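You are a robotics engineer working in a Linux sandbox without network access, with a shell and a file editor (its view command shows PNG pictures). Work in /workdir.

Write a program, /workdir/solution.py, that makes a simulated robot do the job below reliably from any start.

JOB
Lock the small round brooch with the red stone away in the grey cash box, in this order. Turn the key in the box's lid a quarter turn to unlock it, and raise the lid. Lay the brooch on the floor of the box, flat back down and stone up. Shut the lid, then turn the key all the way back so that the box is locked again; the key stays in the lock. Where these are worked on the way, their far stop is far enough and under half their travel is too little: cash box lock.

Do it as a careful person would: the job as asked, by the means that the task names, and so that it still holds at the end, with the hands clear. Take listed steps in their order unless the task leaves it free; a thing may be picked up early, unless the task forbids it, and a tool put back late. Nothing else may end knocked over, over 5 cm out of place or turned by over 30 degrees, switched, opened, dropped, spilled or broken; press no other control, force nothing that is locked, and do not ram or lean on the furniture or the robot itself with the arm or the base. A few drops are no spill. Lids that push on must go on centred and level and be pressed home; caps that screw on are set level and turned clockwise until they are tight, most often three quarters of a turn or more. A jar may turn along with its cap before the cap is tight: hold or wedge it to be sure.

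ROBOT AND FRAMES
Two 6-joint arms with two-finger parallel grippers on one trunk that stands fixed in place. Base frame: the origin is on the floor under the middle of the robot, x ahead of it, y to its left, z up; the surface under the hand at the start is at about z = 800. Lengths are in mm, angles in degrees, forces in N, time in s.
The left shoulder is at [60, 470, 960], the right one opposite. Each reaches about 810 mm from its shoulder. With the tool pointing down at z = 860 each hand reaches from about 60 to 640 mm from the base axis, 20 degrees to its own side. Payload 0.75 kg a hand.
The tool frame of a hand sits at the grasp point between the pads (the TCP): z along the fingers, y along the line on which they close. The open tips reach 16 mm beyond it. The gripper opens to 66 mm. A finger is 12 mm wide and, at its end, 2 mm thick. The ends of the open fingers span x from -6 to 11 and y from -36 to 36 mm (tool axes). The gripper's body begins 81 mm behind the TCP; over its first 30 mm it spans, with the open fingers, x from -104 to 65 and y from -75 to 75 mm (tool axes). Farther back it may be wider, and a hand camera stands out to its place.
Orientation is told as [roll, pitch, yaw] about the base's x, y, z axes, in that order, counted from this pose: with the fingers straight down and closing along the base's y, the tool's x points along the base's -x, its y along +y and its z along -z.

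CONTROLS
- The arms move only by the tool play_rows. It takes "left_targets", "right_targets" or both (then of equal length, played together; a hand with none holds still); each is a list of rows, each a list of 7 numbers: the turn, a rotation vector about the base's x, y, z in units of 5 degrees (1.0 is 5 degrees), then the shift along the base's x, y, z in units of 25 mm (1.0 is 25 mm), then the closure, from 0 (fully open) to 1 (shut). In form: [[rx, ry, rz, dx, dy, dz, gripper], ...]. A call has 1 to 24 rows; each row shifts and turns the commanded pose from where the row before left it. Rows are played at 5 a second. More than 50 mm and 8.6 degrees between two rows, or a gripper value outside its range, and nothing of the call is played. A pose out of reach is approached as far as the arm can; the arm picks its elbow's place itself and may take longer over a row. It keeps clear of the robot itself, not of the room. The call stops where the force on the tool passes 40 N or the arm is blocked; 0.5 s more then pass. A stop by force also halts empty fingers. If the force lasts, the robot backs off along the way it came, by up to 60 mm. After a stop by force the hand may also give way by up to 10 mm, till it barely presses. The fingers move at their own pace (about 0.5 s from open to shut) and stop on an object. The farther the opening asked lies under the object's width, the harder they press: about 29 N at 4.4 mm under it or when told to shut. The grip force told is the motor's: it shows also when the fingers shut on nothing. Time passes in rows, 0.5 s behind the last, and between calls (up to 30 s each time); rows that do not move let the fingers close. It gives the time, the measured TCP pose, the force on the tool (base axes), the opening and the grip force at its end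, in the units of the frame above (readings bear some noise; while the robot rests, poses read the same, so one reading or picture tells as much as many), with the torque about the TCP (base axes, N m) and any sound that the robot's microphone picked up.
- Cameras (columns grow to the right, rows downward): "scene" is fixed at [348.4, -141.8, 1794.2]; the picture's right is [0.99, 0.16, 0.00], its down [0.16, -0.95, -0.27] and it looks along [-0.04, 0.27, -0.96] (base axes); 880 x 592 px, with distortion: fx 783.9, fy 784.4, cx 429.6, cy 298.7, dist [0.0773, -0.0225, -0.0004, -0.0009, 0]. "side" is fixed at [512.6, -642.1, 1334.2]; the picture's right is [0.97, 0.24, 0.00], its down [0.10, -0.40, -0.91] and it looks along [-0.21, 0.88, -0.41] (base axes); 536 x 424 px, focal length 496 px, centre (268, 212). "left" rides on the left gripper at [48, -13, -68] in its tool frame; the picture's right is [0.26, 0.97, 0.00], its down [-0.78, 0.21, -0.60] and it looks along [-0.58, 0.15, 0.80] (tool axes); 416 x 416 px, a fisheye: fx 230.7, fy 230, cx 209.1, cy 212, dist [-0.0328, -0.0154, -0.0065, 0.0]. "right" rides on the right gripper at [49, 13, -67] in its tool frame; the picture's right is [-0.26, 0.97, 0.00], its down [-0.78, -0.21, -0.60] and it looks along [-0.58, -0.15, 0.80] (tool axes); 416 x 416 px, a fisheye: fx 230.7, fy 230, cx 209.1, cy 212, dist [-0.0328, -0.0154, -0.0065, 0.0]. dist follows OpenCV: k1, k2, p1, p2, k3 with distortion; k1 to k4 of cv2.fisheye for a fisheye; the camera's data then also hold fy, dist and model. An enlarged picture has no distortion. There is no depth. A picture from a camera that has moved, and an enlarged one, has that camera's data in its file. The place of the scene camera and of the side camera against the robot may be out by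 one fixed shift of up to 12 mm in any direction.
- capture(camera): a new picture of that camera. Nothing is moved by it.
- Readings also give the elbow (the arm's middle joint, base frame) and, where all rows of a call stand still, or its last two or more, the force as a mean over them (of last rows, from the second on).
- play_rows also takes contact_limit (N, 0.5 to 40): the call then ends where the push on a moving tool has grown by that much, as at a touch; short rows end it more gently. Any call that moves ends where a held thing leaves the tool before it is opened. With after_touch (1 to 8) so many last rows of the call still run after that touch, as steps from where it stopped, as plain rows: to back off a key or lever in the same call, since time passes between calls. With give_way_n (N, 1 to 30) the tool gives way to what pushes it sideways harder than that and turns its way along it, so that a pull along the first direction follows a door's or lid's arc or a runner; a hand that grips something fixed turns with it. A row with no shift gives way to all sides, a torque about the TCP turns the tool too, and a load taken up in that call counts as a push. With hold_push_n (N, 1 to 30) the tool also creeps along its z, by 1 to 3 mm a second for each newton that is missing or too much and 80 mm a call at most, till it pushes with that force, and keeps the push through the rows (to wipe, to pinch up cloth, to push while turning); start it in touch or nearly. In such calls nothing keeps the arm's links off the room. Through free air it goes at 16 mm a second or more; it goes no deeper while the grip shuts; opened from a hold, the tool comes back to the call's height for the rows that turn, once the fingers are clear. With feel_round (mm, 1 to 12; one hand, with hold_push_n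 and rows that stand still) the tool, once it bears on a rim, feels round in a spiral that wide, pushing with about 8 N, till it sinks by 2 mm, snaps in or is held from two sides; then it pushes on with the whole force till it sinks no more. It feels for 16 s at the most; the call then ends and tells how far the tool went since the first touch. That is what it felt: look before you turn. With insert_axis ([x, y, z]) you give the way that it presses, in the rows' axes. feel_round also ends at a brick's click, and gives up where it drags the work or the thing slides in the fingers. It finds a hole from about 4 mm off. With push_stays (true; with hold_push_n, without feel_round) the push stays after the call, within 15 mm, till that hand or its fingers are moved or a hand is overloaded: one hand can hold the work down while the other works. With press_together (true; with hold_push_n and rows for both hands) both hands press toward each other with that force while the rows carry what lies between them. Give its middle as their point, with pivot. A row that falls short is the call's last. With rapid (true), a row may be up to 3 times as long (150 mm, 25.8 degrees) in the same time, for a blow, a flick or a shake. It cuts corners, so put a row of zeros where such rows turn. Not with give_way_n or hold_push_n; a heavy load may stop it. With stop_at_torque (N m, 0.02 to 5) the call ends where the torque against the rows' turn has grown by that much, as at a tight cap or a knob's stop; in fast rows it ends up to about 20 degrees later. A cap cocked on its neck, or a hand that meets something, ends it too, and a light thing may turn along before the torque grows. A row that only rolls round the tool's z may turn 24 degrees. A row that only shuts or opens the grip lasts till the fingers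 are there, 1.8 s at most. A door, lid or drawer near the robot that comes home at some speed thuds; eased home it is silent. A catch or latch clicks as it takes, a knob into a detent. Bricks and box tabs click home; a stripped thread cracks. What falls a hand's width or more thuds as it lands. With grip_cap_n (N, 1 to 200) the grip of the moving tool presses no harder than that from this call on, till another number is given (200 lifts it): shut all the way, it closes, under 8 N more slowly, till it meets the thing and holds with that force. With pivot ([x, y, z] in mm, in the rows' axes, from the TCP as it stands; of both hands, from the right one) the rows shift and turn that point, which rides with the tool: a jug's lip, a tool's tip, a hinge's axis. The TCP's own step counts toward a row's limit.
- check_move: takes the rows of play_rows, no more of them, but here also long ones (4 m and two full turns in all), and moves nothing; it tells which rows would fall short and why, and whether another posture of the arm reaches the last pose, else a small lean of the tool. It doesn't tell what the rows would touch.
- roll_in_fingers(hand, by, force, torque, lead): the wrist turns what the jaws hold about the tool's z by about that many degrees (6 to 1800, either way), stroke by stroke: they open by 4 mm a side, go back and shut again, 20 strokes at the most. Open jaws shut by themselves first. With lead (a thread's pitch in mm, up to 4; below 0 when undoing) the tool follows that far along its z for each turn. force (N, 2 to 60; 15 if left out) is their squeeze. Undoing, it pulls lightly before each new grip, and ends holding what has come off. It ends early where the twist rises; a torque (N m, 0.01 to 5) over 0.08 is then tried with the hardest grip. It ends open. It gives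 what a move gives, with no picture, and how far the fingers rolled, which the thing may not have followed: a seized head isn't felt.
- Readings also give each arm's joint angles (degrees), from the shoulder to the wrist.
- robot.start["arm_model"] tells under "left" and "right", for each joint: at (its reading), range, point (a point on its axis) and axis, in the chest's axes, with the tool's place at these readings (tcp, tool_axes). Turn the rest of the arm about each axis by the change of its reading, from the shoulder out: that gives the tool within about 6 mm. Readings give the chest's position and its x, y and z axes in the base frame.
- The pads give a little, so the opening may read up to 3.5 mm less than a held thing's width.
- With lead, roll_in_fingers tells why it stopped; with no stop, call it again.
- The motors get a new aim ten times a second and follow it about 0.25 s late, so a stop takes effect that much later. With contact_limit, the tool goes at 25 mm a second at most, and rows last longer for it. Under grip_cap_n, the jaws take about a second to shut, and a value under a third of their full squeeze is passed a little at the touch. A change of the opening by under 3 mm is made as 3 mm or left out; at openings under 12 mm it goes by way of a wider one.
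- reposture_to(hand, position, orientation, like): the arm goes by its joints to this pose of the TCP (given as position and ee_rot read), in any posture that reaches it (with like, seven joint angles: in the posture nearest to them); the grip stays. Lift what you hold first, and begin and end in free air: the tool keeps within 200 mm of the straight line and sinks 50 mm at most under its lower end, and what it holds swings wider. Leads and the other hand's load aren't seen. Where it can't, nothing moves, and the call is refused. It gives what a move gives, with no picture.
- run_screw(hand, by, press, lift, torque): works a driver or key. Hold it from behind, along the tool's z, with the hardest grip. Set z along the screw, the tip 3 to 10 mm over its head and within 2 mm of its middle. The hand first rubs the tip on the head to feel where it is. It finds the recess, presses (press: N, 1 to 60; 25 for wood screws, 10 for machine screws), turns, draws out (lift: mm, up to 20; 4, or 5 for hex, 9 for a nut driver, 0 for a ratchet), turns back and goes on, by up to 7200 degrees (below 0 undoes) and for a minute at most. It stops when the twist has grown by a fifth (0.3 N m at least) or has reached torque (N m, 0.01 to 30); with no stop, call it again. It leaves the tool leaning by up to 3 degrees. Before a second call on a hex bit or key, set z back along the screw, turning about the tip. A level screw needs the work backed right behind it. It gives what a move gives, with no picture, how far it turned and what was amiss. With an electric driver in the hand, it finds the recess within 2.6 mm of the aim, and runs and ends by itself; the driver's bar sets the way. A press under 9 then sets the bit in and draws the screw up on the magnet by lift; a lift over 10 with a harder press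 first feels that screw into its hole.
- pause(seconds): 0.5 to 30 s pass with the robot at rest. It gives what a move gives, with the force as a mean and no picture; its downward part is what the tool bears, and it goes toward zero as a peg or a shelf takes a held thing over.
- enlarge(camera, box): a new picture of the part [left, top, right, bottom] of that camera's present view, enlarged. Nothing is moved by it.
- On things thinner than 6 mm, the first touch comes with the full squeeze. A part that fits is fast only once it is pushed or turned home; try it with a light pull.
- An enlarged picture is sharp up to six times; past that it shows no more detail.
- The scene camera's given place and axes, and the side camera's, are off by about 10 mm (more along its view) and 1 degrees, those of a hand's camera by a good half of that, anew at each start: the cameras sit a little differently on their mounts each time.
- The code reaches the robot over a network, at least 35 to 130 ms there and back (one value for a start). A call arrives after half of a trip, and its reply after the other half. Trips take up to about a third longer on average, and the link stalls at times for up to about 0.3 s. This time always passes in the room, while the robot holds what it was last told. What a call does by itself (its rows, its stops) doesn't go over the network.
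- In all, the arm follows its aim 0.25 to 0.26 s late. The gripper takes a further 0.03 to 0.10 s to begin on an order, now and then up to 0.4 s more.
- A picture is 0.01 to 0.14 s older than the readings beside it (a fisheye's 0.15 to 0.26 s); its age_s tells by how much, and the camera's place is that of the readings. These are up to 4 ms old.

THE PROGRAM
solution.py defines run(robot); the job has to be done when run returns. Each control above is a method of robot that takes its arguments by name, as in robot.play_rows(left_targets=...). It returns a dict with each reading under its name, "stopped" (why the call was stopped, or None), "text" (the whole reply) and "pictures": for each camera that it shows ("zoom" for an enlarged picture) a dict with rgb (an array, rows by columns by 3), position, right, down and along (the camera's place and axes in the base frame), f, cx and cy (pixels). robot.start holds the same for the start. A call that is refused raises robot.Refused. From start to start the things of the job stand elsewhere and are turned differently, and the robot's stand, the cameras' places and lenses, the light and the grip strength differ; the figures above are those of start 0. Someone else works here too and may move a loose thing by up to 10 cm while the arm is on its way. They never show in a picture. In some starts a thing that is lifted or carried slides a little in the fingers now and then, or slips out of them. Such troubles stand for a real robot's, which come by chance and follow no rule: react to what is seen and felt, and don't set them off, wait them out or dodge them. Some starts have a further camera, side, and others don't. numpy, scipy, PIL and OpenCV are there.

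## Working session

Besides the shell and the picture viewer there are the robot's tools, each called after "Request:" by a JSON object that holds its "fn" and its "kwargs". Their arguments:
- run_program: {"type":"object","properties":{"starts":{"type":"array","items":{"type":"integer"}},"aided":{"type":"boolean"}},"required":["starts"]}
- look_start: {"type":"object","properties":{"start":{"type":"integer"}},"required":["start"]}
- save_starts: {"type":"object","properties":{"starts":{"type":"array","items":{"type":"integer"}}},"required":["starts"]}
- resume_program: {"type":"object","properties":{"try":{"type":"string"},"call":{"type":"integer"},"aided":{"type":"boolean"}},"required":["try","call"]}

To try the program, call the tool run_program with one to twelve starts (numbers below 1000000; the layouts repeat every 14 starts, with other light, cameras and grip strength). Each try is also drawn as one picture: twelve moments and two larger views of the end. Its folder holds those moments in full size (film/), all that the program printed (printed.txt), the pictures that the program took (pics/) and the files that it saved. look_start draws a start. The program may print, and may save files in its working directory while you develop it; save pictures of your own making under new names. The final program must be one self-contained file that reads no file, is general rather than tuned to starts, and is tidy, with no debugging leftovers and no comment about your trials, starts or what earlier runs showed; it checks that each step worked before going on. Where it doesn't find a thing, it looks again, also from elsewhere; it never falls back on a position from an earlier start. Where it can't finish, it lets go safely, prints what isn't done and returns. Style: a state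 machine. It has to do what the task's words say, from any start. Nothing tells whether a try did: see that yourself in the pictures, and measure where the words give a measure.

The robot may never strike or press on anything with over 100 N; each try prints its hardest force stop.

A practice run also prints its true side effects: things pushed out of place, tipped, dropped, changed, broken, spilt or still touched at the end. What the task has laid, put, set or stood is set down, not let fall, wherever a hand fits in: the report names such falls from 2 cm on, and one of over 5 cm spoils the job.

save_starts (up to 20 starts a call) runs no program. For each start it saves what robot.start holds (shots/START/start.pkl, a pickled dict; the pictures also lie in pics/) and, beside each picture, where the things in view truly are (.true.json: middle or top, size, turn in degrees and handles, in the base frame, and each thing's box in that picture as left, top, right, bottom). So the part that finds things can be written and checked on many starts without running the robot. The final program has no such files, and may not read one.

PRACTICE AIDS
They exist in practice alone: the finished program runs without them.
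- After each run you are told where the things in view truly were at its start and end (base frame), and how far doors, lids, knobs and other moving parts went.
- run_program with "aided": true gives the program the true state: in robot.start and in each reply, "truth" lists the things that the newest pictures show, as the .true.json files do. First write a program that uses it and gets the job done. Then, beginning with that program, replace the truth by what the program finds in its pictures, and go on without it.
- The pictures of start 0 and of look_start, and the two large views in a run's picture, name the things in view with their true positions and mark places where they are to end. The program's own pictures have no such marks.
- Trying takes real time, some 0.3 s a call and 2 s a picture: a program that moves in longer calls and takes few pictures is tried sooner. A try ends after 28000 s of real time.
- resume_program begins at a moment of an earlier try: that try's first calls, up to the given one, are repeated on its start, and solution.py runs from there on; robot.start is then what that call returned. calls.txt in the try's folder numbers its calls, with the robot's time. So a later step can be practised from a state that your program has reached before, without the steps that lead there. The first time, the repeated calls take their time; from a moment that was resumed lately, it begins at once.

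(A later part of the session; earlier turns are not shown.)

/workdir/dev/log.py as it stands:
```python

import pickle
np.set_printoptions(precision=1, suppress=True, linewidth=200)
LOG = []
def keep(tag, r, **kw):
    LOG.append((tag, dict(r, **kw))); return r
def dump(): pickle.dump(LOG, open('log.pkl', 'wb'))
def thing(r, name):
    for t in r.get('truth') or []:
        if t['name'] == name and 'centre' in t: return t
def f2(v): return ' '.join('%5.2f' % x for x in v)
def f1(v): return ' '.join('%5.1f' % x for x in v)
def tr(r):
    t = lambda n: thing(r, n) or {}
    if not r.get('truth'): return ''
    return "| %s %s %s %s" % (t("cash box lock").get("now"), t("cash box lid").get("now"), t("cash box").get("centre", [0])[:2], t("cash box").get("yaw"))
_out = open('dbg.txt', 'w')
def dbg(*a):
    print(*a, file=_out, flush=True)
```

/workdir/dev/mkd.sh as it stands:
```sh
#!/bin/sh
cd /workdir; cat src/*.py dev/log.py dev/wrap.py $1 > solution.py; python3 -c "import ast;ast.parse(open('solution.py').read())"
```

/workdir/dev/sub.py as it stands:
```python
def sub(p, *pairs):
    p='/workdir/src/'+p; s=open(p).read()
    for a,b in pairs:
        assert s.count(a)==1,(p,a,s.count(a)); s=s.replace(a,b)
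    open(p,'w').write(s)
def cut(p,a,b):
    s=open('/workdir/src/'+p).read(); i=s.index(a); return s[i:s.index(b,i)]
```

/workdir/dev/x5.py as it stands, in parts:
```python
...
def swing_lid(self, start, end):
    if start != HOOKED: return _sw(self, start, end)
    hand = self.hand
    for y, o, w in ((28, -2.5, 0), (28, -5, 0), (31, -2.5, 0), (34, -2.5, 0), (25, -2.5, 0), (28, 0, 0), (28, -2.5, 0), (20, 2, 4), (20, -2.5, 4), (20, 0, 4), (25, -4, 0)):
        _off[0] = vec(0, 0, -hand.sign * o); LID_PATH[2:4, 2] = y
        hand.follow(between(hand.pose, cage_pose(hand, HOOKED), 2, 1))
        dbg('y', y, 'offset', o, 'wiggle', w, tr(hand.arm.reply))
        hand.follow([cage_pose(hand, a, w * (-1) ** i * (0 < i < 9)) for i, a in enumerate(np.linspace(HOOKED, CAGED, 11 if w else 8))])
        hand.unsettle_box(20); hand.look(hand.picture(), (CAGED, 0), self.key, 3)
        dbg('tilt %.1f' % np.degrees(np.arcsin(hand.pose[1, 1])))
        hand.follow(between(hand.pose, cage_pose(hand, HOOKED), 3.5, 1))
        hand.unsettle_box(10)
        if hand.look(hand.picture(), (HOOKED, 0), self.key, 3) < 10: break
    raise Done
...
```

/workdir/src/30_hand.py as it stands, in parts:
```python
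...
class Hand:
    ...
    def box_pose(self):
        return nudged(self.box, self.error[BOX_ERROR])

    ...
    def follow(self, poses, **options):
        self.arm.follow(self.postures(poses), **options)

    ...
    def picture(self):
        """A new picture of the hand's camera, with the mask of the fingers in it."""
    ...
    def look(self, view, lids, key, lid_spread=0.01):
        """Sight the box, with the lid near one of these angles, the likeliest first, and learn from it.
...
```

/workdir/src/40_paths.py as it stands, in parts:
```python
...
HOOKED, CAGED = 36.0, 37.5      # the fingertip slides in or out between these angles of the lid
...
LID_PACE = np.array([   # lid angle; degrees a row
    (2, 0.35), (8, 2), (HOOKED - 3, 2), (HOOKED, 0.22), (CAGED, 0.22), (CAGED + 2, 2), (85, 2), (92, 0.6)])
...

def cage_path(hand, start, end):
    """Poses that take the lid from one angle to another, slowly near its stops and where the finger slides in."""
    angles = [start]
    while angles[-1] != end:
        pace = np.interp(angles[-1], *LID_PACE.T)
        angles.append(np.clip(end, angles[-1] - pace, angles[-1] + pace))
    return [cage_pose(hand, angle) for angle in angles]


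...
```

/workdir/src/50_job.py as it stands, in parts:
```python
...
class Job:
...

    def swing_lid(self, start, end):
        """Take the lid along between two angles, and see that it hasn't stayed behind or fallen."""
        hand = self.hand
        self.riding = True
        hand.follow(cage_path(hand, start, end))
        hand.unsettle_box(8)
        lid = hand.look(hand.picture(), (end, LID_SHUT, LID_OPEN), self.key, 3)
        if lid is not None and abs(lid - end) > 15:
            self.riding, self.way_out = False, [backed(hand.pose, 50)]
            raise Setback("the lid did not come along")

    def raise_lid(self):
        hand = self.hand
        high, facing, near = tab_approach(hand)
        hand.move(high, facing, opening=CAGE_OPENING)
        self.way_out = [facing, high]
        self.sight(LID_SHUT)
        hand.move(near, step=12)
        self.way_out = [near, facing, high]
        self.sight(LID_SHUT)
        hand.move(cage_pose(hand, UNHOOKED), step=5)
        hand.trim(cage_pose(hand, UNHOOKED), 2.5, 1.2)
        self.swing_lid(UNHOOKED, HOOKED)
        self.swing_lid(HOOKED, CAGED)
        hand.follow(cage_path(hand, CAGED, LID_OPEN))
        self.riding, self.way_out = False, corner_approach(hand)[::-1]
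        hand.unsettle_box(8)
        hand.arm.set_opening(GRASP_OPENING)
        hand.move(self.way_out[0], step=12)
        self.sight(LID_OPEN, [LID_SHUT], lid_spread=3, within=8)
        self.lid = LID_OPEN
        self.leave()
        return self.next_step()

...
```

```bash
cd /workdir; for d in runs/036_*; do echo $d; sed -n '/offset/,$p' $d/dbg.txt | sed 's/look.*lid [0-9.]*//; s/| 90.0//; s/\.0//g' | tr -s ' ' | paste - - - - | cut -c1-220; done
```

```text
runs/036_start70
y 28 offset -2.5 wiggle 0 35.5 [500, 53] -90	 hook -65.1 29.6 54.7 37.2 [500, 53] -90	tilt -2.3	 hook -83.7 30.3 59.5 35.9 [500, 53] -90
y 28 offset -5 wiggle 0 35.6 [500, 53] -90	 hook -65.6 29.2 54.5 36.7 [500, 53] -90	tilt -5	 hook -84.1 30.4 59.9 36.1 [500, 53] -90
y 31 offset -2.5 wiggle 0 35.5 [500, 53] -90	 hook -76.9 32.5 56.4 33.6 [513, 51] -91	tilt -1.5	 hook -85.7 34.2 59 34.9 [514, 51] -92
y 34 offset -2.5 wiggle 0 35.2 [514, 51] -92	 hook -65.9 35.9 55.4 36.3 [515, 50] -91	tilt -2.6	 hook -84.4 38.2 59.9 35.3 [515, 50] -92
y 25 offset -2.5 wiggle 0 35.3 [515, 50] -91	 hook -75 26.8 55.9 33.4 [526, 48] -93	tilt -1.7	 hook -84.1 27.6 59.3 35.2 [526, 48] -93
y 28 offset 0 wiggle 0 35.3 [526, 48] -93	 hook -63.7 27.7 54.8 36.8 [526, 48] -93	tilt -0.1	 hook -84.2 30.8 59.4 35.3 [526, 48] -93
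y 28 offset -2.5 wiggle 0 35.3 [526, 48] -93	 hook -65.6 29.3 55 36.4 [527, 48] -93	tilt -2.7	 hook -85 30.7 59.3 34.9 [527, 48] -93
y 20 offset 2 wiggle 4 35.1 [527, 48] -93	 hook -65 21.3 54.1 36.1 [527, 47] -93	tilt 1.3	 hook -83.6 22.1 58.8 35.4 [527, 47] -93
y 20 offset -2.5 wiggle 4 35 [527, 47] -93	 hook -65.2 19.4 53.9 35.9 [528, 47] -93	tilt -2.7	 hook -83.4 22 59 35 [528, 47] -93
y 20 offset 0 wiggle 4 34.6 [528, 47] -93	 hook -62.8 22.2 54.4 36.7 [528, 47] -93	tilt -0.4	 hook -83.1 21.6 59 35.2 [528, 47] -93
y 25 offset -4 wiggle 0 34.7 [528, 47] -93	 hook -78.5 24.8 55.5 31.9 [545, 44] -95	tilt -2.7	 hook -82.5 26.6 58.9 34.8 [545, 44] -95
 SETBACK 			
runs/036_start76
y 28 offset -2.5 wiggle 0 35.2 [498, 106] -90	 hook -76.4 32.9 54.7 31.6 [511, 102] -91	tilt -1.4	 hook -88.5 35.5 59.5 34.2 [511, 102] -91
y 28 offset -5 wiggle 0 34.1 [511, 102] -91	 hook -76.5 32.1 54.6 31.9 [523, 100] -93	tilt -3.7	 hook -88.6 35.3 59.4 34.2 [523, 100] -93
y 31 offset -2.5 wiggle 0 34 [523, 100] -93	 hook -75.7 35 55 32.2 [534, 98] -94	tilt -1.5	 hook -86.3 38.5 58.6 34.3 [534, 98] -94
y 34 offset -2.5 wiggle 0 35 [534, 98] -94	 hook -67.5 37.8 53.6 34.1 [536, 97] -94	tilt -2.1	 hook -85.7 41.1 59.9 34.6 [536, 97] -94
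y 25 offset -2.5 wiggle 0 33.3 [538, 92] -93	 hook -86 41.1 58.8 28.2 [556, 84] -94	tilt -2.5	 hook -86 40.8 59.8 33.5 [558, 79] -93
y 28 offset 0 wiggle 0 33.1 [559, 76] -92	 hook -86.1 40.8 58.9 27.7 [581, 69] -93	tilt 0.4	 hook -86.2 40.9 60.5 33 [582, 67] -93
y 28 offset -2.5 wiggle 0 32.8 [583, 64] -92	 hook -86.1 40.7 58.6 27.3 [606, 56] -93	tilt -1.7	 hook -86.1 41 59.3 32.6 [608, 53] -93
y 20 offset 2 wiggle 4 32.6 [612, 42] -91	 hook -85.6 41.5 58.7 27 [633, 35] -91	tilt -0	 !! 107.5 ['stopped in row 9 (left hand): the force on the tool passed its limit at 40 ', 'None'] F -15.1 16.6 -7.7
== recover 107.5	 !! 113 ['None', 'thud'] F 3.8 -3.5 4.9	== survey 126.2	 -0 [639, 26] -89
 read_key 87.7	== raise_lid 130	 !! 131.5 ['stopped in row 3 (left hand): the force on the tool passed its limit at 40 ', 'None'] F -25.8 23.8 -8.5	== recover 131.5
== survey 131.5	 !! 132.6 ['stopped in row 3 (left hand): the force on the tool passed its limit at 40 ', 'None'] F -26 24.4 -9.7	== recover 132.6	== survey 132.6
 -0 -0 [639, 26] -89	 read_key 89.6	== raise_lid 135	 !! 136.8 ['stopped in row 5 (left hand): the force on the tool passed its limit at 40 ', 'None'] F -24.4 24.6 -8.7
== recover 136.8	== survey 136.8	 -0 [639, 26] -89	 read_key 89.5
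== raise_lid 138.8	 -0 -0 [639, 26] -89	 -0 [639, 26] -89	 !! 158.6 ['stopped in row 14 (left hand): the force on the tool passed its limit at 40', 'None'] F -0.3 0.7 -0.7
== recover 158.6	== survey 180.9	 !! 183.5 ['None', 'None', 'left hand out of reach, approached as far as the arm can'] F -12.1 13.6 -2.3	 -0 [639, 26] -89
 read_key 89.5	== raise_lid 184.3	 -0 -0 [639, 26] -89	 -0 -0 [639, 26] -89
 !! 202.5 ['stopped in row 14 (left hand): the force on the tool passed its limit at 40', 'None'] F -2 4.3 1	== recover 202.5	== survey 224.4	 !! 227 ['None', 'None', 'left hand out of reach, approached as far as the arm
 -0 [639, 26] -89	 read_key 90.7	== raise_lid 227.8	 !! 231.4 ['stopped in row 6 (left hand): the force on the tool passed its limit at 40 ', 'None'] F -22.8 27.4 -7.7
== recover 231.4	== survey 231.4	 -0 -0 [639, 26] -89	 read_key 89.4
== raise_lid 234.2	 !! 235.8 ['stopped in row 4 (left hand): the force on the tool passed its limit at 40 ', 'None'] F -25.5 22.6 -8.5	== recover 235.8	== survey 235.8
 -0 -0 [639, 26] -89	 read_key 89.8	== raise_lid 239.3	 !! 240.8 ['stopped in row 3 (left hand): the force on the tool passed its limit at 40 ', 'None'] F -25.3 24 -8.7
== recover 240.8	== survey 240.8	 !! 241.9 ['stopped in row 3 (left hand): the force on the tool passed its limit at 40 ', 'None'] F -3.2 3.6 -2.4	== recover 241.9
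== survey 241.9	 -0 -0 [639, 26] -89	 read_key 89.6	== raise_lid 244.7
 !! 246.8 ['stopped in row 6 (left hand): the force on the tool passed its limit at 40 ', 'None'] F -23.9 23.9 -9.3	== recover 246.8	== survey 246.8	 -0 [639, 26] -89
 read_key 89.4	== raise_lid 250.4	 !! 253.5 ['stopped in row 11 (left hand): the force on the tool passed its limit at 40', 'None'] F -20 23.4 -7	== recover 253.5
== survey 253.5	 -0 -0 [639, 26] -89	 read_key 89.2	== raise_lid 256.6
 -0 -0 [639, 26] -89	 -0 -0 [639, 26] -89	 !! 278.9 ['stopped in row 14 (left hand): the force on the tool passed its limit at 40', 'None'] F 5.6 -5.6 1.8	== give_up 278.9
 !! 292.1 ['None', 'thud'] F 8.8 -11.7 -4.4	 !! 298.9 ['None', 'None', 'left hand out of reach, approached as far as the arm can'] F 2 -4.4 -5		
runs/036_start77
y 28 offset -2.5 wiggle 0 35.2 [500, -150] -90	 hook -65.9 -30.1 54.3 36.3 [501, -150] -90	tilt -2.5	 hook -85.3 -32.1 59.7 34.8 [501, -150] -90
y 28 offset -5 wiggle 0 34.7 [501, -150] -90	 hook -66.8 -31.1 54.6 36.3 [501, -150] -90	tilt -5.3	 hook -86.2 -33.8 59.8 34.9 [501, -150] -90
y 31 offset -2.5 wiggle 0 34.9 [501, -150] -90	 hook -76.2 -33.6 56.5 33.3 [512, -149] -88	tilt -1.8	 hook -86.7 -37.8 59.9 33.9 [512, -148] -88
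y 34 offset -2.5 wiggle 0 35.1 [512, -148] -88	 hook -66.4 -36.7 55 36.1 [513, -148] -88	tilt -2.9	 hook -84.8 -39.5 60 34.6 [513, -148] -88
y 25 offset -2.5 wiggle 0 35.3 [513, -148] -88	 hook -66 -27.6 54.2 36.2 [513, -148] -88	tilt -2.7	 hook -85.8 -30.7 59.7 35 [513, -148] -88
y 28 offset 0 wiggle 0 34.9 [513, -148] -88	 hook -66.5 -30.1 54.5 36 [514, -148] -88	tilt -0.4	 hook -85.4 -33.8 59.8 34.8 [514, -148] -88
y 28 offset -2.5 wiggle 0 35.7 [514, -148] -88	 hook -65.6 -30.2 54.6 36.6 [515, -148] -88	tilt -2.7	 hook -85.7 -33.5 59.9 34.8 [515, -148] -88
y 20 offset 2 wiggle 4 35.2 [515, -148] -88	 hook -68 -22.3 54.7 35.9 [518, -148] -88	tilt 1.8	 hook -86.9 -25.9 59.3 34.9 [518, -148] -88
y 20 offset -2.5 wiggle 4 36.1 [518, -148] -88	 hook -65.1 -23.2 53.8 36.6 [518, -148] -88	tilt -2.6	 hook -85.7 -25.4 59.6 34.8 [518, -148] -88
y 20 offset 0 wiggle 4 35.5 [518, -148] -88	 hook -66.4 -22.9 54.7 36.5 [519, -148] -88	tilt -0.2	 hook -85.2 -26.2 59.8 34.9 [519, -148] -88
y 25 offset -4 wiggle 0 34.6 [519, -148] -88	 hook -66.2 -28 53.9 36.5 [519, -148] -88	tilt -4.4	 hook -84.6 -29.3 59.6 35 [519, -148] -88
 SETBACK 			
```

```bash
cd /workdir; python3 - <<'EOF'
s=open('dev/x5.py').read()
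a=s.index('for y, o, w in'); b=s.index('\n',a)
s=s[:a]+'for y, o, w in [(20, o, w) for w in (4, 5.5) for o in (0, 1, -1, 2, -2, 3)]:'+s[b:]
s=s.replace("if hand.look(hand.picture(), (HOOKED, 0), self.key, 3) < 10: break","if hand.look(hand.picture(), (HOOKED, 0), self.key, 3) < 10 or hand.box_pose[0, 3] > 575: break")
open('dev/x5.py','w').write(s)
EOF
dev/mkd.sh dev/x5.py
```

```text
(no output)
```

Request:
{"fn": "run_program", "kwargs": {"starts": [70,77,76], "aided": true}}

```text
start 70: the program ran to its end; ended at 148 s after 94 calls; force stops 0; side effects: cash key was pushed out of place; cash box lid is still touched; picture: runs/037_start70/film.png
truly, at the start (base frame, mm): cash box lock middle [445.0, 53.0, 877.0], turned to -0.0 degrees (shut 0.0, open 90.0); cash box lid middle [498.0, 53.0, 878.0], turned to -0.0 degrees (shut 0.0, open 100.0); brooch middle [339.0, 138.0, 806.0], turned 132.0 degrees; cash box key middle [445.0, 53.0, 901.0], turned 90.0 degrees; moisture meter switch middle [400.0, 326.0, 833.0], slid to 0.0 (shut 0.0, open 22.0); moisture meter middle [419.0, 285.0, 812.0], turned -70.0 degrees; cash box middle [500.0, 53.0, 830.0], turned -90.0 degrees; stuffed envelope middle [400.0, -217.0, 812.0], turned -90.0 degrees; stuffed envelope middle [400.0, -217.0, 804.0], turned -90.0 degrees
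truly, at the end (base frame, mm): cash box lock middle [503.0, 49.0, 954.0], turned to 90.0 degrees (shut 0.0, open 90.0); cash box lid middle [548.0, 48.0, 925.0], turned to 33.8 degrees (shut 0.0, open 100.0); brooch middle [339.0, 138.0, 806.0], turned 132.0 degrees; cash box top [525.0, 49.0, 804.0], turned -91.0 degrees; cash box key middle [516.0, 49.0, 973.0], turned -1.0 degrees; cash box middle [525.0, 49.0, 830.0], turned -91.0 degrees; moisture meter middle [419.0, 285.0, 812.0], turned -70.0 degrees; moisture meter switch middle [400.0, 326.0, 833.0], slid to 0.0 (shut 0.0, open 22.0); stuffed envelope middle [400.0, -217.0, 812.0], turned -90.0 degrees; stuffed envelope middle [400.0, -217.0, 804.0], turned -90.0 degrees; stored box middle [680.0, 433.0, 950.0], turned 90.0 degrees; stored box middle [680.0, 433.0, 850.0], turned -90.0 degrees
truly, parts that move: cash box lock turns from 0 (shut) to 90 (open) degrees: -0 at the start, -0 to 90 on the way, 90 at the end; cash box lid turns from 0 (shut) to 100 (open) degrees: -0 at the start, -0 to 37 on the way, 33.8 at the end; moisture meter switch slides from 0 (shut) to 22 (open) mm: 0 at the start, 0 to 0 on the way, 0 at the end

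start 77: the program ran to its end; ended at 153 s after 96 calls; force stops 0; side effects: cash key was pushed out of place; cash box lid is still touched; picture: runs/037_start77/film.png
truly, at the start (base frame, mm): cash box lock middle [445.0, -150.0, 877.0], turned to -0.0 degrees (shut 0.0, open 90.0); cash box lid middle [498.0, -150.0, 878.0], turned to -0.0 degrees (shut 0.0, open 100.0); brooch middle [329.0, -102.0, 806.0], turned 168.0 degrees; cash box key middle [445.0, -150.0, 901.0], turned 90.0 degrees; stuffed envelope middle [400.0, -420.0, 812.0], turned -90.0 degrees; cash box middle [500.0, -150.0, 830.0], turned -90.0 degrees; stuffed envelope middle [400.0, -420.0, 804.0], turned -90.0 degrees; stored box middle [680.0, 230.0, 950.0], turned 90.0 degrees
truly, at the end (base frame, mm): cash box lock middle [496.0, -148.0, 957.0], turned to 90.0 degrees (shut 0.0, open 90.0); cash box lid middle [539.0, -147.0, 927.0], turned to 35.7 degrees (shut 0.0, open 100.0); brooch middle [329.0, -102.0, 806.0], turned 168.0 degrees; cash box top [515.0, -147.0, 804.0], turned -89.0 degrees; cash box key middle [510.0, -148.0, 976.0], turned 1.0 degrees; cash box middle [515.0, -147.0, 830.0], turned -89.0 degrees; stuffed envelope middle [400.0, -420.0, 812.0], turned -90.0 degrees; stuffed envelope middle [400.0, -420.0, 804.0], turned -90.0 degrees; moisture meter middle [419.0, 82.0, 812.0], turned -70.0 degrees; moisture meter switch middle [400.0, 123.0, 833.0], slid to 0.0 (shut 0.0, open 22.0); stored box middle [680.0, 230.0, 950.0], turned 90.0 degrees; duster middle [697.0, -448.0, 801.0], its own corners [[792.0, -535.0, 801.0], [785.0, -358.0, 801.0], [608.0, -363.0, 801.0], [614.0, -540.0, 801.0]], 100% lying open; stored box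 middle [680.0, 230.0, 850.0], turned -90.0 degrees
truly, parts that move: cash box lock turns from 0 (shut) to 90 (open) degrees: -0 at the start, -0 to 90 on the way, 90 at the end; cash box lid turns from 0 (shut) to 100 (open) degrees: -0 at the start, -0 to 37.3 on the way, 35.7 at the end; moisture meter switch slides from 0 (shut) to 22 (open) mm: 0 at the start, 0 to 0 on the way, 0 at the end

start 76: the program ran to its end; ended at 152 s after 98 calls; force stops 0; side effects: cash key was pushed out of place; cash box lid is still touched; picture: runs/037_start76/film.png
truly, at the start (base frame, mm): cash box lock middle [445.0, 105.0, 877.0], turned to -0.0 degrees (shut 0.0, open 90.0); cash box lid middle [498.0, 105.0, 878.0], turned to -0.0 degrees (shut 0.0, open 100.0); brooch middle [362.0, 140.0, 806.0], turned -38.0 degrees; cash box key middle [445.0, 105.0, 901.0], turned 90.0 degrees; moisture meter switch middle [400.0, 378.0, 833.0], slid to 0.0 (shut 0.0, open 22.0); moisture meter middle [419.0, 337.0, 812.0], turned -70.0 degrees; cash box middle [500.0, 105.0, 830.0], turned -90.0 degrees
truly, at the end (base frame, mm): cash box lock middle [513.0, 99.0, 958.0], turned to 90.0 degrees (shut 0.0, open 90.0); cash box lid middle [556.0, 98.0, 928.0], turned to 36.4 degrees (shut 0.0, open 100.0); brooch middle [362.0, 140.0, 806.0], turned -38.0 degrees; cash box top [530.0, 99.0, 804.0], turned -92.0 degrees; cash box key middle [527.0, 99.0, 977.0], turned -2.0 degrees; cash box middle [530.0, 99.0, 830.0], turned -92.0 degrees; moisture meter middle [419.0, 337.0, 812.0], turned -70.0 degrees; moisture meter switch middle [400.0, 378.0, 833.0], slid to 0.0 (shut 0.0, open 22.0); stuffed envelope middle [400.0, -165.0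, 812.0], turned -90.0 degrees; stuffed envelope middle [400.0, -165.0, 804.0], turned -90.0 degrees; stored box middle [680.0, 485.0, 950.0], turned 90.0 degrees; stored box middle [680.0, 485.0, 850.0], turned -90.0 degrees
truly, parts that move: cash box lock turns from 0 (shut) to 90 (open) degrees: -0 at the start, -0 to 90 on the way, 90 at the end; cash box lid turns from 0 (shut) to 100 (open) degrees: -0 at the start, -0 to 38.1 on the way, 36.4 at the end; moisture meter switch slides from 0 (shut) to 22 (open) mm: 0 at the start, 0 to 0 on the way, 0 at the end
```

```bash
cd /workdir; for d in runs/037_*; do echo $d; sed -n '/offset/,$p' $d/dbg.txt | sed 's/look.*lid [0-9.]*//; s/| 90.0//; s/\.0//g; s/[][,]//g' | tr -s ' ' | paste - - - - | awk '{printf "o%s w%s hook %s moved %d tilt %s out %s | ", $4,$6,$12,$16-$8,$20,$22}'; echo; done
```

```text
runs/037_start70
o0 w4 hook -68.3 moved 1 tilt -0.1 out -83.6 | o1 w4 hook -67.3 moved 0 tilt 0.6 out -86.7 | o-1 w4 hook -65.8 moved 1 tilt -1.8 out -83.8 | o2 w4 hook -66.5 moved 1 tilt 1.6 out -83.9 | o-2 w4 hook -66.6 moved 0 tilt -2 out -84.3 | o3 w4 hook -78.8 moved 12 tilt 2.5 out -87.6 | o0 w5.5 hook -65 moved 0 tilt -0.5 out -83.4 | o1 w5.5 hook -70.8 moved 5 tilt 1.3 out -83.4 | o-1 w5.5 hook -68.4 moved 2 tilt -1.2 out -82.7 | o2 w5.5 hook -66.2 moved 0 tilt 1.7 out -81.4 | o-2 w5.5 hook -68.1 moved 1 tilt -2.1 out -82.1 | o3 w5.5 hook -64.6 moved 1 tilt 2.6 out -82.1 | o w hook  moved 0 tilt  out  | 
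runs/037_start76
o0 w4 hook -66.3 moved 1 tilt 0.1 out -87.2 | o1 w4 hook -66.3 moved 0 tilt 0.9 out -89 | o-1 w4 hook -66.1 moved 1 tilt -1.1 out -88 | o2 w4 hook -66.9 moved 1 tilt 1.9 out -88.9 | o-2 w4 hook -77.3 moved 11 tilt -1.8 out -90.6 | o3 w4 hook -68.4 moved 3 tilt 2.5 out -88.4 | o0 w5.5 hook -74.8 moved 9 tilt 0.7 out -87.5 | o1 w5.5 hook -65.5 moved 0 tilt 0.8 out -86.8 | o-1 w5.5 hook -65.8 moved 1 tilt -1.1 out -86.9 | o2 w5.5 hook -67.5 moved 2 tilt 1.8 out -87.4 | o-2 w5.5 hook -65.6 moved 1 tilt -2.1 out -87.2 | o3 w5.5 hook -65.7 moved 0 tilt 2.8 out -87.2 | o w hook  moved 0 tilt  out  | 
runs/037_start77
o0 w4 hook -65.3 moved 1 tilt -0.1 out -84.7 | o1 w4 hook -66.1 moved 0 tilt 0.8 out -85.2 | o-1 w4 hook -66 moved 1 tilt -1 out -84.2 | o2 w4 hook -65.1 moved 0 tilt 1.7 out -85.7 | o-2 w4 hook -66.8 moved 1 tilt -1.8 out -84.8 | o3 w4 hook -68.8 moved 3 tilt 2.8 out -84.5 | o0 w5.5 hook -68.3 moved 4 tilt -0 out -85.2 | o1 w5.5 hook -65.1 moved 1 tilt 0.8 out -84.3 | o-1 w5.5 hook -66.5 moved 0 tilt -1.3 out -87.8 | o2 w5.5 hook -62.5 moved 1 tilt 1.5 out -84.4 | o-2 w5.5 hook -66.1 moved 0 tilt -1.8 out -84.3 | o3 w5.5 hook -68 moved 3 tilt 2.6 out -84.9 | o w hook  moved 0 tilt  out  | 
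```

```bash
cd /workdir; python3 - <<'EOF'
exec(open('dev/sub.py').read())
sub('40_paths.py',
('''def cage_path(hand, start, end):
    """Poses that take the lid from one angle to another, slowly near its stops and where the finger slides in."""''',
'''def cage_path(hand, start, end, haste=1):
    """Poses that take the lid from one angle to another, slowly near its stops."""'''),
('pace = np.interp(angles[-1], *LID_PACE.T)','pace = haste * np.interp(angles[-1], *LID_PACE.T)'))
sub('50_job.py',
('def swing_lid(self, start, end):','def swing_lid(self, start, end, haste=1):'),
('hand.follow(cage_path(hand, start, end))','hand.follow(cage_path(hand, start, end, haste))'),
('''        self.swing_lid(HOOKED, CAGED)
''','''        self.swing_lid(HOOKED, CAGED, haste=8)      # slid in slowly, the finger's seam can catch on the tab
'''))
EOF
dev/mkd.sh; cp -r src dev/src_038
```

```text
(no output)
```

Request:
{"fn": "run_program", "kwargs": {"starts": [68,70,71,72,76,77,80,81,94,73], "aided": true}}

```text
start 68: the program ran to its end; ended at 180 s after 108 calls; force stops 0; side effects: none; picture: runs/038_start68/film.png
truly, at the start (base frame, mm): cash box lock middle [495.0, 55.0, 877.0], turned to -0.0 degrees (shut 0.0, open 90.0); cash box lid middle [548.0, 55.0, 878.0], turned to -0.0 degrees (shut 0.0, open 100.0); brooch middle [402.0, -19.0, 806.0], turned 148.0 degrees; cash box key middle [495.0, 55.0, 901.0], turned 90.0 degrees; stuffed envelope middle [450.0, -215.0, 812.0], turned -90.0 degrees; moisture meter switch middle [450.0, 328.0, 833.0], slid to 0.0 (shut 0.0, open 22.0); stuffed envelope middle [450.0, -215.0, 804.0], turned -90.0 degrees; moisture meter middle [469.0, 287.0, 812.0], turned -70.0 degrees; cash box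 middle [550.0, 55.0, 830.0], turned -90.0 degrees
truly, at the end (base frame, mm): cash box lock middle [496.0, 54.0, 877.0], turned to -0.0 degrees (shut 0.0, open 90.0); cash box lid middle [549.0, 54.0, 878.0], turned to -0.0 degrees (shut 0.0, open 100.0); brooch middle [554.0, 76.0, 810.0], turned 105.0 degrees; moisture meter switch middle [450.0, 328.0, 833.0], slid to 0.0 (shut 0.0, open 22.0); moisture meter middle [469.0, 287.0, 812.0], turned -70.0 degrees; stuffed envelope middle [450.0, -215.0, 812.0], turned -90.0 degrees; stuffed envelope middle [450.0, -215.0, 804.0], turned -90.0 degrees; stored box middle [730.0, 435.0, 950.0], turned 90.0 degrees; cash box key middle [496.0, 54.0, 901.0], turned 90.0 degrees; stored box middle [730.0, 435.0, 850.0], turned -90.0 degrees
truly, parts that move: cash box lock turns from 0 (shut) to 90 (open) degrees: -0 at the start, -0 to 90 on the way, -0 at the end; cash box lid turns from 0 (shut) to 100 (open) degrees: -0 at the start, -0 to 100 on the way, -0 at the end; moisture meter switch slides from 0 (shut) to 22 (open) mm: 0 at the start, 0 to 0 on the way, 0 at the end
The brooch is locked away in the cash box.

start 70: the program ran to its end; ended at 173 s after 107 calls; force stops 0; side effects: none; picture: runs/038_start70/film.png
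truly, at the start (base frame, mm): cash box lock middle [445.0, 53.0, 877.0], turned to -0.0 degrees (shut 0.0, open 90.0); cash box lid middle [498.0, 53.0, 878.0], turned to -0.0 degrees (shut 0.0, open 100.0); brooch middle [339.0, 138.0, 806.0], turned 132.0 degrees; cash box key middle [445.0, 53.0, 901.0], turned 90.0 degrees; moisture meter switch middle [400.0, 326.0, 833.0], slid to 0.0 (shut 0.0, open 22.0); moisture meter middle [419.0, 285.0, 812.0], turned -70.0 degrees; cash box middle [500.0, 53.0, 830.0], turned -90.0 degrees; stuffed envelope middle [400.0, -217.0, 812.0], turned -90.0 degrees; stuffed envelope middle [400.0, -217.0, 804.0], turned -90.0 degrees
truly, at the end (base frame, mm): cash box lock middle [445.0, 54.0, 877.0], turned to -0.0 degrees (shut 0.0, open 90.0); cash box lid middle [499.0, 53.0, 878.0], turned to -0.0 degrees (shut 0.0, open 100.0); brooch middle [503.0, 73.0, 810.0], turned 88.0 degrees; moisture meter switch middle [400.0, 326.0, 833.0], slid to 0.0 (shut 0.0, open 22.0); moisture meter middle [419.0, 285.0, 812.0], turned -70.0 degrees; stuffed envelope middle [400.0, -217.0, 812.0], turned -90.0 degrees; stuffed envelope middle [400.0, -217.0, 804.0], turned -90.0 degrees; stored box middle [680.0, 433.0, 950.0], turned 90.0 degrees; cash box key middle [445.0, 54.0, 901.0], turned 90.0 degrees; stored box middle [680.0, 433.0, 850.0], turned -90.0 degrees
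truly, parts that move: cash box lock turns from 0 (shut) to 90 (open) degrees: -0 at the start, -0 to 90 on the way, -0 at the end; cash box lid turns from 0 (shut) to 100 (open) degrees: -0 at the start, -0 to 100 on the way, -0 at the end; moisture meter switch slides from 0 (shut) to 22 (open) mm: 0 at the start, 0 to 0 on the way, 0 at the end
The brooch is locked away in the cash box.

start 71: the program ran to its end; ended at 179 s after 108 calls; force stops 0; side effects: none; picture: runs/038_start71/film.png
truly, at the start (base frame, mm): cash box lock middle [495.0, -124.0, 877.0], turned to -0.0 degrees (shut 0.0, open 90.0); cash box lid middle [548.0, -124.0, 878.0], turned to -0.0 degrees (shut 0.0, open 100.0); brooch middle [413.0, -96.0, 806.0], turned 53.0 degrees; cash box key middle [495.0, -124.0, 901.0], turned 90.0 degrees; moisture meter switch middle [450.0, 149.0, 833.0], slid to 0.0 (shut 0.0, open 22.0); moisture meter middle [469.0, 108.0, 812.0], turned -70.0 degrees; stuffed envelope middle [450.0, -394.0, 812.0], turned -90.0 degrees; stuffed envelope middle [450.0, -394.0, 804.0], turned -90.0 degrees; cash box middle [550.0, -124.0, 830.0], turned -90.0 degrees
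truly, at the end (base frame, mm): cash box lock middle [495.0, -124.0, 877.0], turned to -0.0 degrees (shut 0.0, open 90.0); cash box lid middle [548.0, -124.0, 878.0], turned to -0.0 degrees (shut 0.0, open 100.0); brooch middle [549.0, -148.0, 810.0], turned 95.0 degrees; stuffed envelope middle [450.0, -394.0, 812.0], turned -90.0 degrees; stuffed envelope middle [450.0, -394.0, 804.0], turned -90.0 degrees; cash box key middle [495.0, -124.0, 901.0], turned 90.0 degrees; moisture meter switch middle [450.0, 149.0, 833.0], slid to 0.0 (shut 0.0, open 22.0); moisture meter middle [469.0, 108.0, 812.0], turned -70.0 degrees; cash box middle [550.0, -124.0, 830.0], turned -90.0 degrees; stored box middle [730.0, 256.0, 950.0], turned 90.0 degrees
truly, parts that move: cash box lock turns from 0 (shut) to 90 (open) degrees: -0 at the start, -0 to 90 on the way, -0 at the end; cash box lid turns from 0 (shut) to 100 (open) degrees: -0 at the start, -0 to 100 on the way, -0 at the end; moisture meter switch slides from 0 (shut) to 22 (open) mm: 0 at the start, 0 to 0 on the way, 0 at the end
The brooch is locked away in the cash box.

start 72: the program ran to its end; ended at 187 s after 112 calls; force stops 0; side effects: none; picture: runs/038_start72/film.png
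truly, at the start (base frame, mm): cash box lock middle [495.0, 72.0, 877.0], turned to -0.0 degrees (shut 0.0, open 90.0); cash box lid middle [548.0, 72.0, 878.0], turned to -0.0 degrees (shut 0.0, open 100.0); brooch middle [388.0, 10.0, 806.0], turned -134.0 degrees; cash box key middle [495.0, 72.0, 901.0], turned 90.0 degrees; stuffed envelope middle [450.0, -198.0, 812.0], turned -90.0 degrees; stuffed envelope middle [450.0, -198.0, 804.0], turned -90.0 degrees; moisture meter switch middle [450.0, 345.0, 833.0], slid to 0.0 (shut 0.0, open 22.0); moisture meter middle [469.0, 304.0, 812.0], turned -70.0 degrees; cash box middle [550.0, 72.0, 830.0], turned -90.0 degrees
truly, at the end (base frame, mm): cash box lock middle [495.0, 72.0, 877.0], turned to -0.0 degrees (shut 0.0, open 90.0); cash box lid middle [548.0, 72.0, 878.0], turned to -0.0 degrees (shut 0.0, open 100.0); brooch middle [551.0, 95.0, 810.0], turned -177.0 degrees; moisture meter switch middle [450.0, 345.0, 833.0], slid to 0.0 (shut 0.0, open 22.0); moisture meter middle [469.0, 304.0, 812.0], turned -70.0 degrees; stuffed envelope middle [450.0, -198.0, 812.0], turned -90.0 degrees; stuffed envelope middle [450.0, -198.0, 804.0], turned -90.0 degrees; cash box key middle [495.0, 72.0, 901.0], turned 90.0 degrees; stored box middle [730.0, 452.0, 950.0], turned 90.0 degrees; stored box middle [730.0, 452.0, 850.0], turned -90.0 degrees
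truly, parts that move: cash box lock turns from 0 (shut) to 90 (open) degrees: -0 at the start, -0 to 90 on the way, -0 at the end; cash box lid turns from 0 (shut) to 100 (open) degrees: -0 at the start, -0 to 100 on the way, -0 at the end; moisture meter switch slides from 0 (shut) to 22 (open) mm: 0 at the start, 0 to 0 on the way, 0 at the end
The brooch is locked away in the cash box.

start 76: the program ran to its end; ended at 175 s after 109 calls; force stops 0; side effects: none; picture: runs/038_start76/film.png
truly, at the start (base frame, mm): cash box lock middle [445.0, 105.0, 877.0], turned to -0.0 degrees (shut 0.0, open 90.0); cash box lid middle [498.0, 105.0, 878.0], turned to -0.0 degrees (shut 0.0, open 100.0); brooch middle [362.0, 140.0, 806.0], turned -38.0 degrees; cash box key middle [445.0, 105.0, 901.0], turned 90.0 degrees; moisture meter switch middle [400.0, 378.0, 833.0], slid to 0.0 (shut 0.0, open 22.0); moisture meter middle [419.0, 337.0, 812.0], turned -70.0 degrees; cash box middle [500.0, 105.0, 830.0], turned -90.0 degrees
truly, at the end (base frame, mm): cash box lock middle [445.0, 106.0, 877.0], turned to -0.0 degrees (shut 0.0, open 90.0); cash box lid middle [498.0, 105.0, 878.0], turned to -0.0 degrees (shut 0.0, open 100.0); brooch middle [502.0, 127.0, 810.0], turned -81.0 degrees; moisture meter switch middle [400.0, 378.0, 833.0], slid to 0.0 (shut 0.0, open 22.0); moisture meter middle [419.0, 337.0, 812.0], turned -70.0 degrees; cash box key middle [445.0, 106.0, 901.0], turned 90.0 degrees; stuffed envelope middle [400.0, -165.0, 812.0], turned -90.0 degrees; stuffed envelope middle [400.0, -165.0, 804.0], turned -90.0 degrees; stored box middle [680.0, 485.0, 950.0], turned 90.0 degrees; stored box middle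 [680.0, 485.0, 850.0], turned -90.0 degrees; cash box middle [500.0, 105.0, 830.0], turned -90.0 degrees
truly, parts that move: cash box lock turns from 0 (shut) to 90 (open) degrees: -0 at the start, -0 to 90 on the way, -0 at the end; cash box lid turns from 0 (shut) to 100 (open) degrees: -0 at the start, -0 to 100 on the way, -0 at the end; moisture meter switch slides from 0 (shut) to 22 (open) mm: 0 at the start, 0 to 0 on the way, 0 at the end
The brooch is locked away in the cash box.

start 77: the program ran to its end; ended at 183 s after 112 calls; force stops 0; side effects: none; picture: runs/038_start77/film.png
truly, at the start (base frame, mm): cash box lock middle [445.0, -150.0, 877.0], turned to -0.0 degrees (shut 0.0, open 90.0); cash box lid middle [498.0, -150.0, 878.0], turned to -0.0 degrees (shut 0.0, open 100.0); brooch middle [329.0, -102.0, 806.0], turned 168.0 degrees; cash box key middle [445.0, -150.0, 901.0], turned 90.0 degrees; stuffed envelope middle [400.0, -420.0, 812.0], turned -90.0 degrees; cash box middle [500.0, -150.0, 830.0], turned -90.0 degrees; stuffed envelope middle [400.0, -420.0, 804.0], turned -90.0 degrees; stored box middle [680.0, 230.0, 950.0], turned 90.0 degrees
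truly, at the end (base frame, mm): cash box lock middle [445.0, -150.0, 877.0], turned to -0.0 degrees (shut 0.0, open 90.0); cash box lid middle [498.0, -150.0, 878.0], turned to -0.0 degrees (shut 0.0, open 100.0); brooch middle [500.0, -173.0, 810.0], turned -145.0 degrees; stuffed envelope middle [400.0, -420.0, 812.0], turned -90.0 degrees; stuffed envelope middle [400.0, -420.0, 804.0], turned -90.0 degrees; cash box key middle [445.0, -150.0, 901.0], turned 90.0 degrees; moisture meter switch middle [400.0, 123.0, 833.0], slid to 0.0 (shut 0.0, open 22.0); cash box middle [500.0, -150.0, 830.0], turned -90.0 degrees; stored box middle [680.0, 230.0, 950.0], turned 90.0 degrees; moisture meter middle [419.0, 82.0, 812.0], turned -70.0 degrees; stored box middle [680.0, 230.0, 850.0], turned -90.0 degrees; duster middle [697.0, -448.0, 801.0], its own corners [[792.0, -535.0, 801.0], [785.0, -358.0, 801.0], [608.0, -363.0, 801.0], [614.0, -540.0, 801.0]], 100% lying open
truly, parts that move: cash box lock turns from 0 (shut) to 90 (open) degrees: -0 at the start, -0 to 90 on the way, -0 at the end; cash box lid turns from 0 (shut) to 100 (open) degrees: -0 at the start, -0 to 100 on the way, -0 at the end; moisture meter switch slides from 0 (shut) to 22 (open) mm: 0 at the start, 0 to 0 on the way, 0 at the end
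The brooch is locked away in the cash box.

start 80: the program ran to its end; ended at 195 s after 117 calls; force stops 0; side effects: none; picture: runs/038_start80/film.png
truly, at the start (base frame, mm): cash box lock middle [491.0, 20.0, 877.0], turned to 0.0 degrees (shut 0.0, open 90.0); cash box lid middle [544.0, 20.0, 878.0], turned to -0.0 degrees (shut 0.0, open 100.0); brooch middle [331.0, -62.0, 806.0], turned 84.0 degrees; cash box key middle [491.0, 20.0, 901.0], turned 90.0 degrees; stuffed envelope middle [446.0, -250.0, 812.0], turned -90.0 degrees; moisture meter switch middle [446.0, 293.0, 833.0], slid to 0.0 (shut 0.0, open 22.0); stuffed envelope middle [446.0, -250.0, 804.0], turned -90.0 degrees; moisture meter middle [465.0, 252.0, 812.0], turned -70.0 degrees; cash box middle [546.0, 20.0, 830.0], turned -90.0 degrees
truly, at the end (base frame, mm): cash box lock middle [493.0, 17.0, 877.0], turned to -0.0 degrees (shut 0.0, open 90.0); cash box lid middle [546.0, 18.0, 878.0], turned to -0.0 degrees (shut 0.0, open 100.0); brooch middle [548.0, 39.0, 810.0], turned 43.0 degrees; moisture meter switch middle [446.0, 293.0, 833.0], slid to 0.0 (shut 0.0, open 22.0); moisture meter middle [465.0, 252.0, 812.0], turned -70.0 degrees; stuffed envelope middle [446.0, -250.0, 812.0], turned -90.0 degrees; stuffed envelope middle [446.0, -250.0, 804.0], turned -90.0 degrees; stored box middle [726.0, 400.0, 950.0], turned 90.0 degrees; cash box key middle [493.0, 17.0, 901.0], turned 90.0 degrees; stored box middle [726.0, 400.0, 850.0], turned -90.0 degrees; duster middle [697.0, -398.0, 801.0], its own corners [[792.0, -485.0, 801.0], [785.0, -308.0, 801.0], [608.0, -313.0, 801.0], [614.0, -490.0, 801.0]], 100% lying open
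truly, parts that move: cash box lock turns from 0 (shut) to 90 (open) degrees: 0 at the start, 0 to 90 on the way, -0 at the end; cash box lid turns from 0 (shut) to 100 (open) degrees: -0 at the start, -0 to 100 on the way, -0 at the end; moisture meter switch slides from 0 (shut) to 22 (open) mm: 0 at the start, 0 to 0 on the way, 0 at the end
The brooch is locked away in the cash box.

start 81: the program ran to its end; ended at 186 s after 108 calls; force stops 0; side effects: none; picture: runs/038_start81/film.png
truly, at the start (base frame, mm): cash box lock middle [477.0, -30.0, 877.0], turned to 0.0 degrees (shut 0.0, open 90.0); cash box lid middle [530.0, -30.0, 878.0], turned to -0.0 degrees (shut 0.0, open 100.0); brooch middle [322.0, -35.0, 806.0], turned -95.0 degrees; cash box key middle [477.0, -30.0, 901.0], turned 90.0 degrees; moisture meter switch middle [432.0, 243.0, 833.0], slid to 0.0 (shut 0.0, open 22.0); moisture meter middle [451.0, 202.0, 812.0], turned -70.0 degrees; stuffed envelope middle [432.0, -300.0, 812.0], turned -90.0 degrees; stuffed envelope middle [432.0, -300.0, 804.0], turned -90.0 degrees; cash box middle [532.0, -30.0, 830.0], turned -90.0 degrees
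truly, at the end (base frame, mm): cash box lock middle [477.0, -30.0, 877.0], turned to -0.0 degrees (shut 0.0, open 90.0); cash box lid middle [530.0, -30.0, 878.0], turned to -0.0 degrees (shut 0.0, open 100.0); brooch middle [533.0, -51.0, 810.0], turned -51.0 degrees; stuffed envelope middle [432.0, -300.0, 812.0], turned -90.0 degrees; stuffed envelope middle [432.0, -300.0, 804.0], turned -90.0 degrees; moisture meter switch middle [432.0, 243.0, 833.0], slid to 0.0 (shut 0.0, open 22.0); moisture meter middle [451.0, 202.0, 812.0], turned -70.0 degrees; stored box middle [712.0, 350.0, 950.0], turned 90.0 degrees; cash box key middle [477.0, -30.0, 901.0], turned 90.0 degrees; stored box middle [712.0, 350.0, 850.0], turned -90.0 degrees; duster middle [697.0, -448.0, 801.0], its own corners [[792.0, -535.0, 801.0], [785.0, -358.0, 801.0], [608.0, -363.0, 801.0], [615.0, -540.0, 801.0]], 100% lying open
truly, parts that move: cash box lock turns from 0 (shut) to 90 (open) degrees: 0 at the start, 0 to 90 on the way, -0 at the end; cash box lid turns from 0 (shut) to 100 (open) degrees: -0 at the start, -0 to 100 on the way, -0 at the end; moisture meter switch slides from 0 (shut) to 22 (open) mm: 0 at the start, 0 to 0 on the way, 0 at the end
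The brooch is locked away in the cash box.

start 94: the program ran to its end; ended at 185 s after 106 calls; force stops 0; side effects: none; picture: runs/038_start94/film.png
truly, at the start (base frame, mm): cash box lock middle [491.0, 20.0, 877.0], turned to 0.0 degrees (shut 0.0, open 90.0); cash box lid middle [544.0, 20.0, 878.0], turned to -0.0 degrees (shut 0.0, open 100.0); brooch middle [331.0, -62.0, 806.0], turned 84.0 degrees; cash box key middle [491.0, 20.0, 901.0], turned 90.0 degrees; stuffed envelope middle [446.0, -250.0, 812.0], turned -90.0 degrees; moisture meter switch middle [446.0, 293.0, 833.0], slid to 0.0 (shut 0.0, open 22.0); stuffed envelope middle [446.0, -250.0, 804.0], turned -90.0 degrees; moisture meter middle [465.0, 252.0, 812.0], turned -70.0 degrees; cash box middle [546.0, 20.0, 830.0], turned -90.0 degrees
truly, at the end (base frame, mm): cash box lock middle [496.0, 18.0, 877.0], turned to -0.0 degrees (shut 0.0, open 90.0); cash box lid middle [549.0, 18.0, 878.0], turned to -0.0 degrees (shut 0.0, open 100.0); brooch middle [548.0, 40.0, 810.0], turned 43.0 degrees; moisture meter switch middle [446.0, 293.0, 833.0], slid to 0.0 (shut 0.0, open 22.0); moisture meter middle [465.0, 252.0, 812.0], turned -70.0 degrees; stuffed envelope middle [446.0, -250.0, 812.0], turned -90.0 degrees; stuffed envelope middle [446.0, -250.0, 804.0], turned -90.0 degrees; stored box middle [726.0, 400.0, 950.0], turned 90.0 degrees; stored box middle [726.0, 400.0, 850.0], turned -90.0 degrees; cash box key middle [496.0, 18.0, 901.0], turned 90.0 degrees; duster middle [697.0, -398.0, 801.0], its own corners [[792.0, -485.0, 801.0], [785.0, -308.0, 801.0], [608.0, -313.0, 801.0], [614.0, -490.0, 801.0]], 100% lying open
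truly, parts that move: cash box lock turns from 0 (shut) to 90 (open) degrees: 0 at the start, 0 to 90 on the way, -0 at the end; cash box lid turns from 0 (shut) to 100 (open) degrees: -0 at the start, -0 to 100 on the way, -0 at the end; moisture meter switch slides from 0 (shut) to 22 (open) mm: 0 at the start, 0 to 0 on the way, 0 at the end
The brooch is locked away in the cash box.

start 73: the program ran to its end; ended at 204 s after 134 calls; force stops 0; side effects: none; picture: runs/038_start73/film.png
truly, at the start (base frame, mm): cash box lock middle [445.0, -38.0, 877.0], turned to -0.0 degrees (shut 0.0, open 90.0); cash box lid middle [498.0, -38.0, 878.0], turned to -0.0 degrees (shut 0.0, open 100.0); brooch middle [300.0, -54.0, 806.0], turned 72.0 degrees; cash box key middle [445.0, -38.0, 901.0], turned 90.0 degrees; moisture meter switch middle [400.0, 235.0, 833.0], slid to 0.0 (shut 0.0, open 22.0); stuffed envelope middle [400.0, -308.0, 812.0], turned -90.0 degrees; stuffed envelope middle [400.0, -308.0, 804.0], turned -90.0 degrees; moisture meter middle [419.0, 194.0, 812.0], turned -70.0 degrees; cash box middle [500.0, -38.0, 830.0], turned -90.0 degrees
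truly, at the end (base frame, mm): cash box lock middle [445.0, -38.0, 877.0], turned to -0.0 degrees (shut 0.0, open 90.0); cash box lid middle [498.0, -38.0, 878.0], turned to -0.0 degrees (shut 0.0, open 100.0); brooch middle [497.0, -61.0, 810.0], turned 119.0 degrees; stuffed envelope middle [400.0, -308.0, 812.0], turned -90.0 degrees; stuffed envelope middle [400.0, -308.0, 804.0], turned -90.0 degrees; moisture meter switch middle [400.0, 235.0, 833.0], slid to 0.0 (shut 0.0, open 22.0); moisture meter middle [419.0, 194.0, 812.0], turned -70.0 degrees; stored box middle [680.0, 342.0, 950.0], turned 90.0 degrees; stored box middle [680.0, 342.0, 850.0], turned -90.0 degrees; cash box key middle [445.0, -38.0, 901.0], turned 90.0 degrees; duster middle [697.0, -398.0, 801.0], its own corners [[792.0, -485.0, 801.0], [785.0, -308.0, 801.0], [608.0, -313.0, 801.0], [615.0, -490.0, 801.0]], 100% lying open
truly, parts that move: cash box lock turns from 0 (shut) to 90 (open) degrees: -0 at the start, -0 to 90 on the way, -0 at the end; cash box lid turns from 0 (shut) to 100 (open) degrees: -0 at the start, -0 to 100 on the way, -0 at the end; moisture meter switch slides from 0 (shut) to 22 (open) mm: 0 at the start, 0 to 0 on the way, 0 at the end
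lock: the fingers are not centred on the key
The brooch is locked away in the cash box.
```

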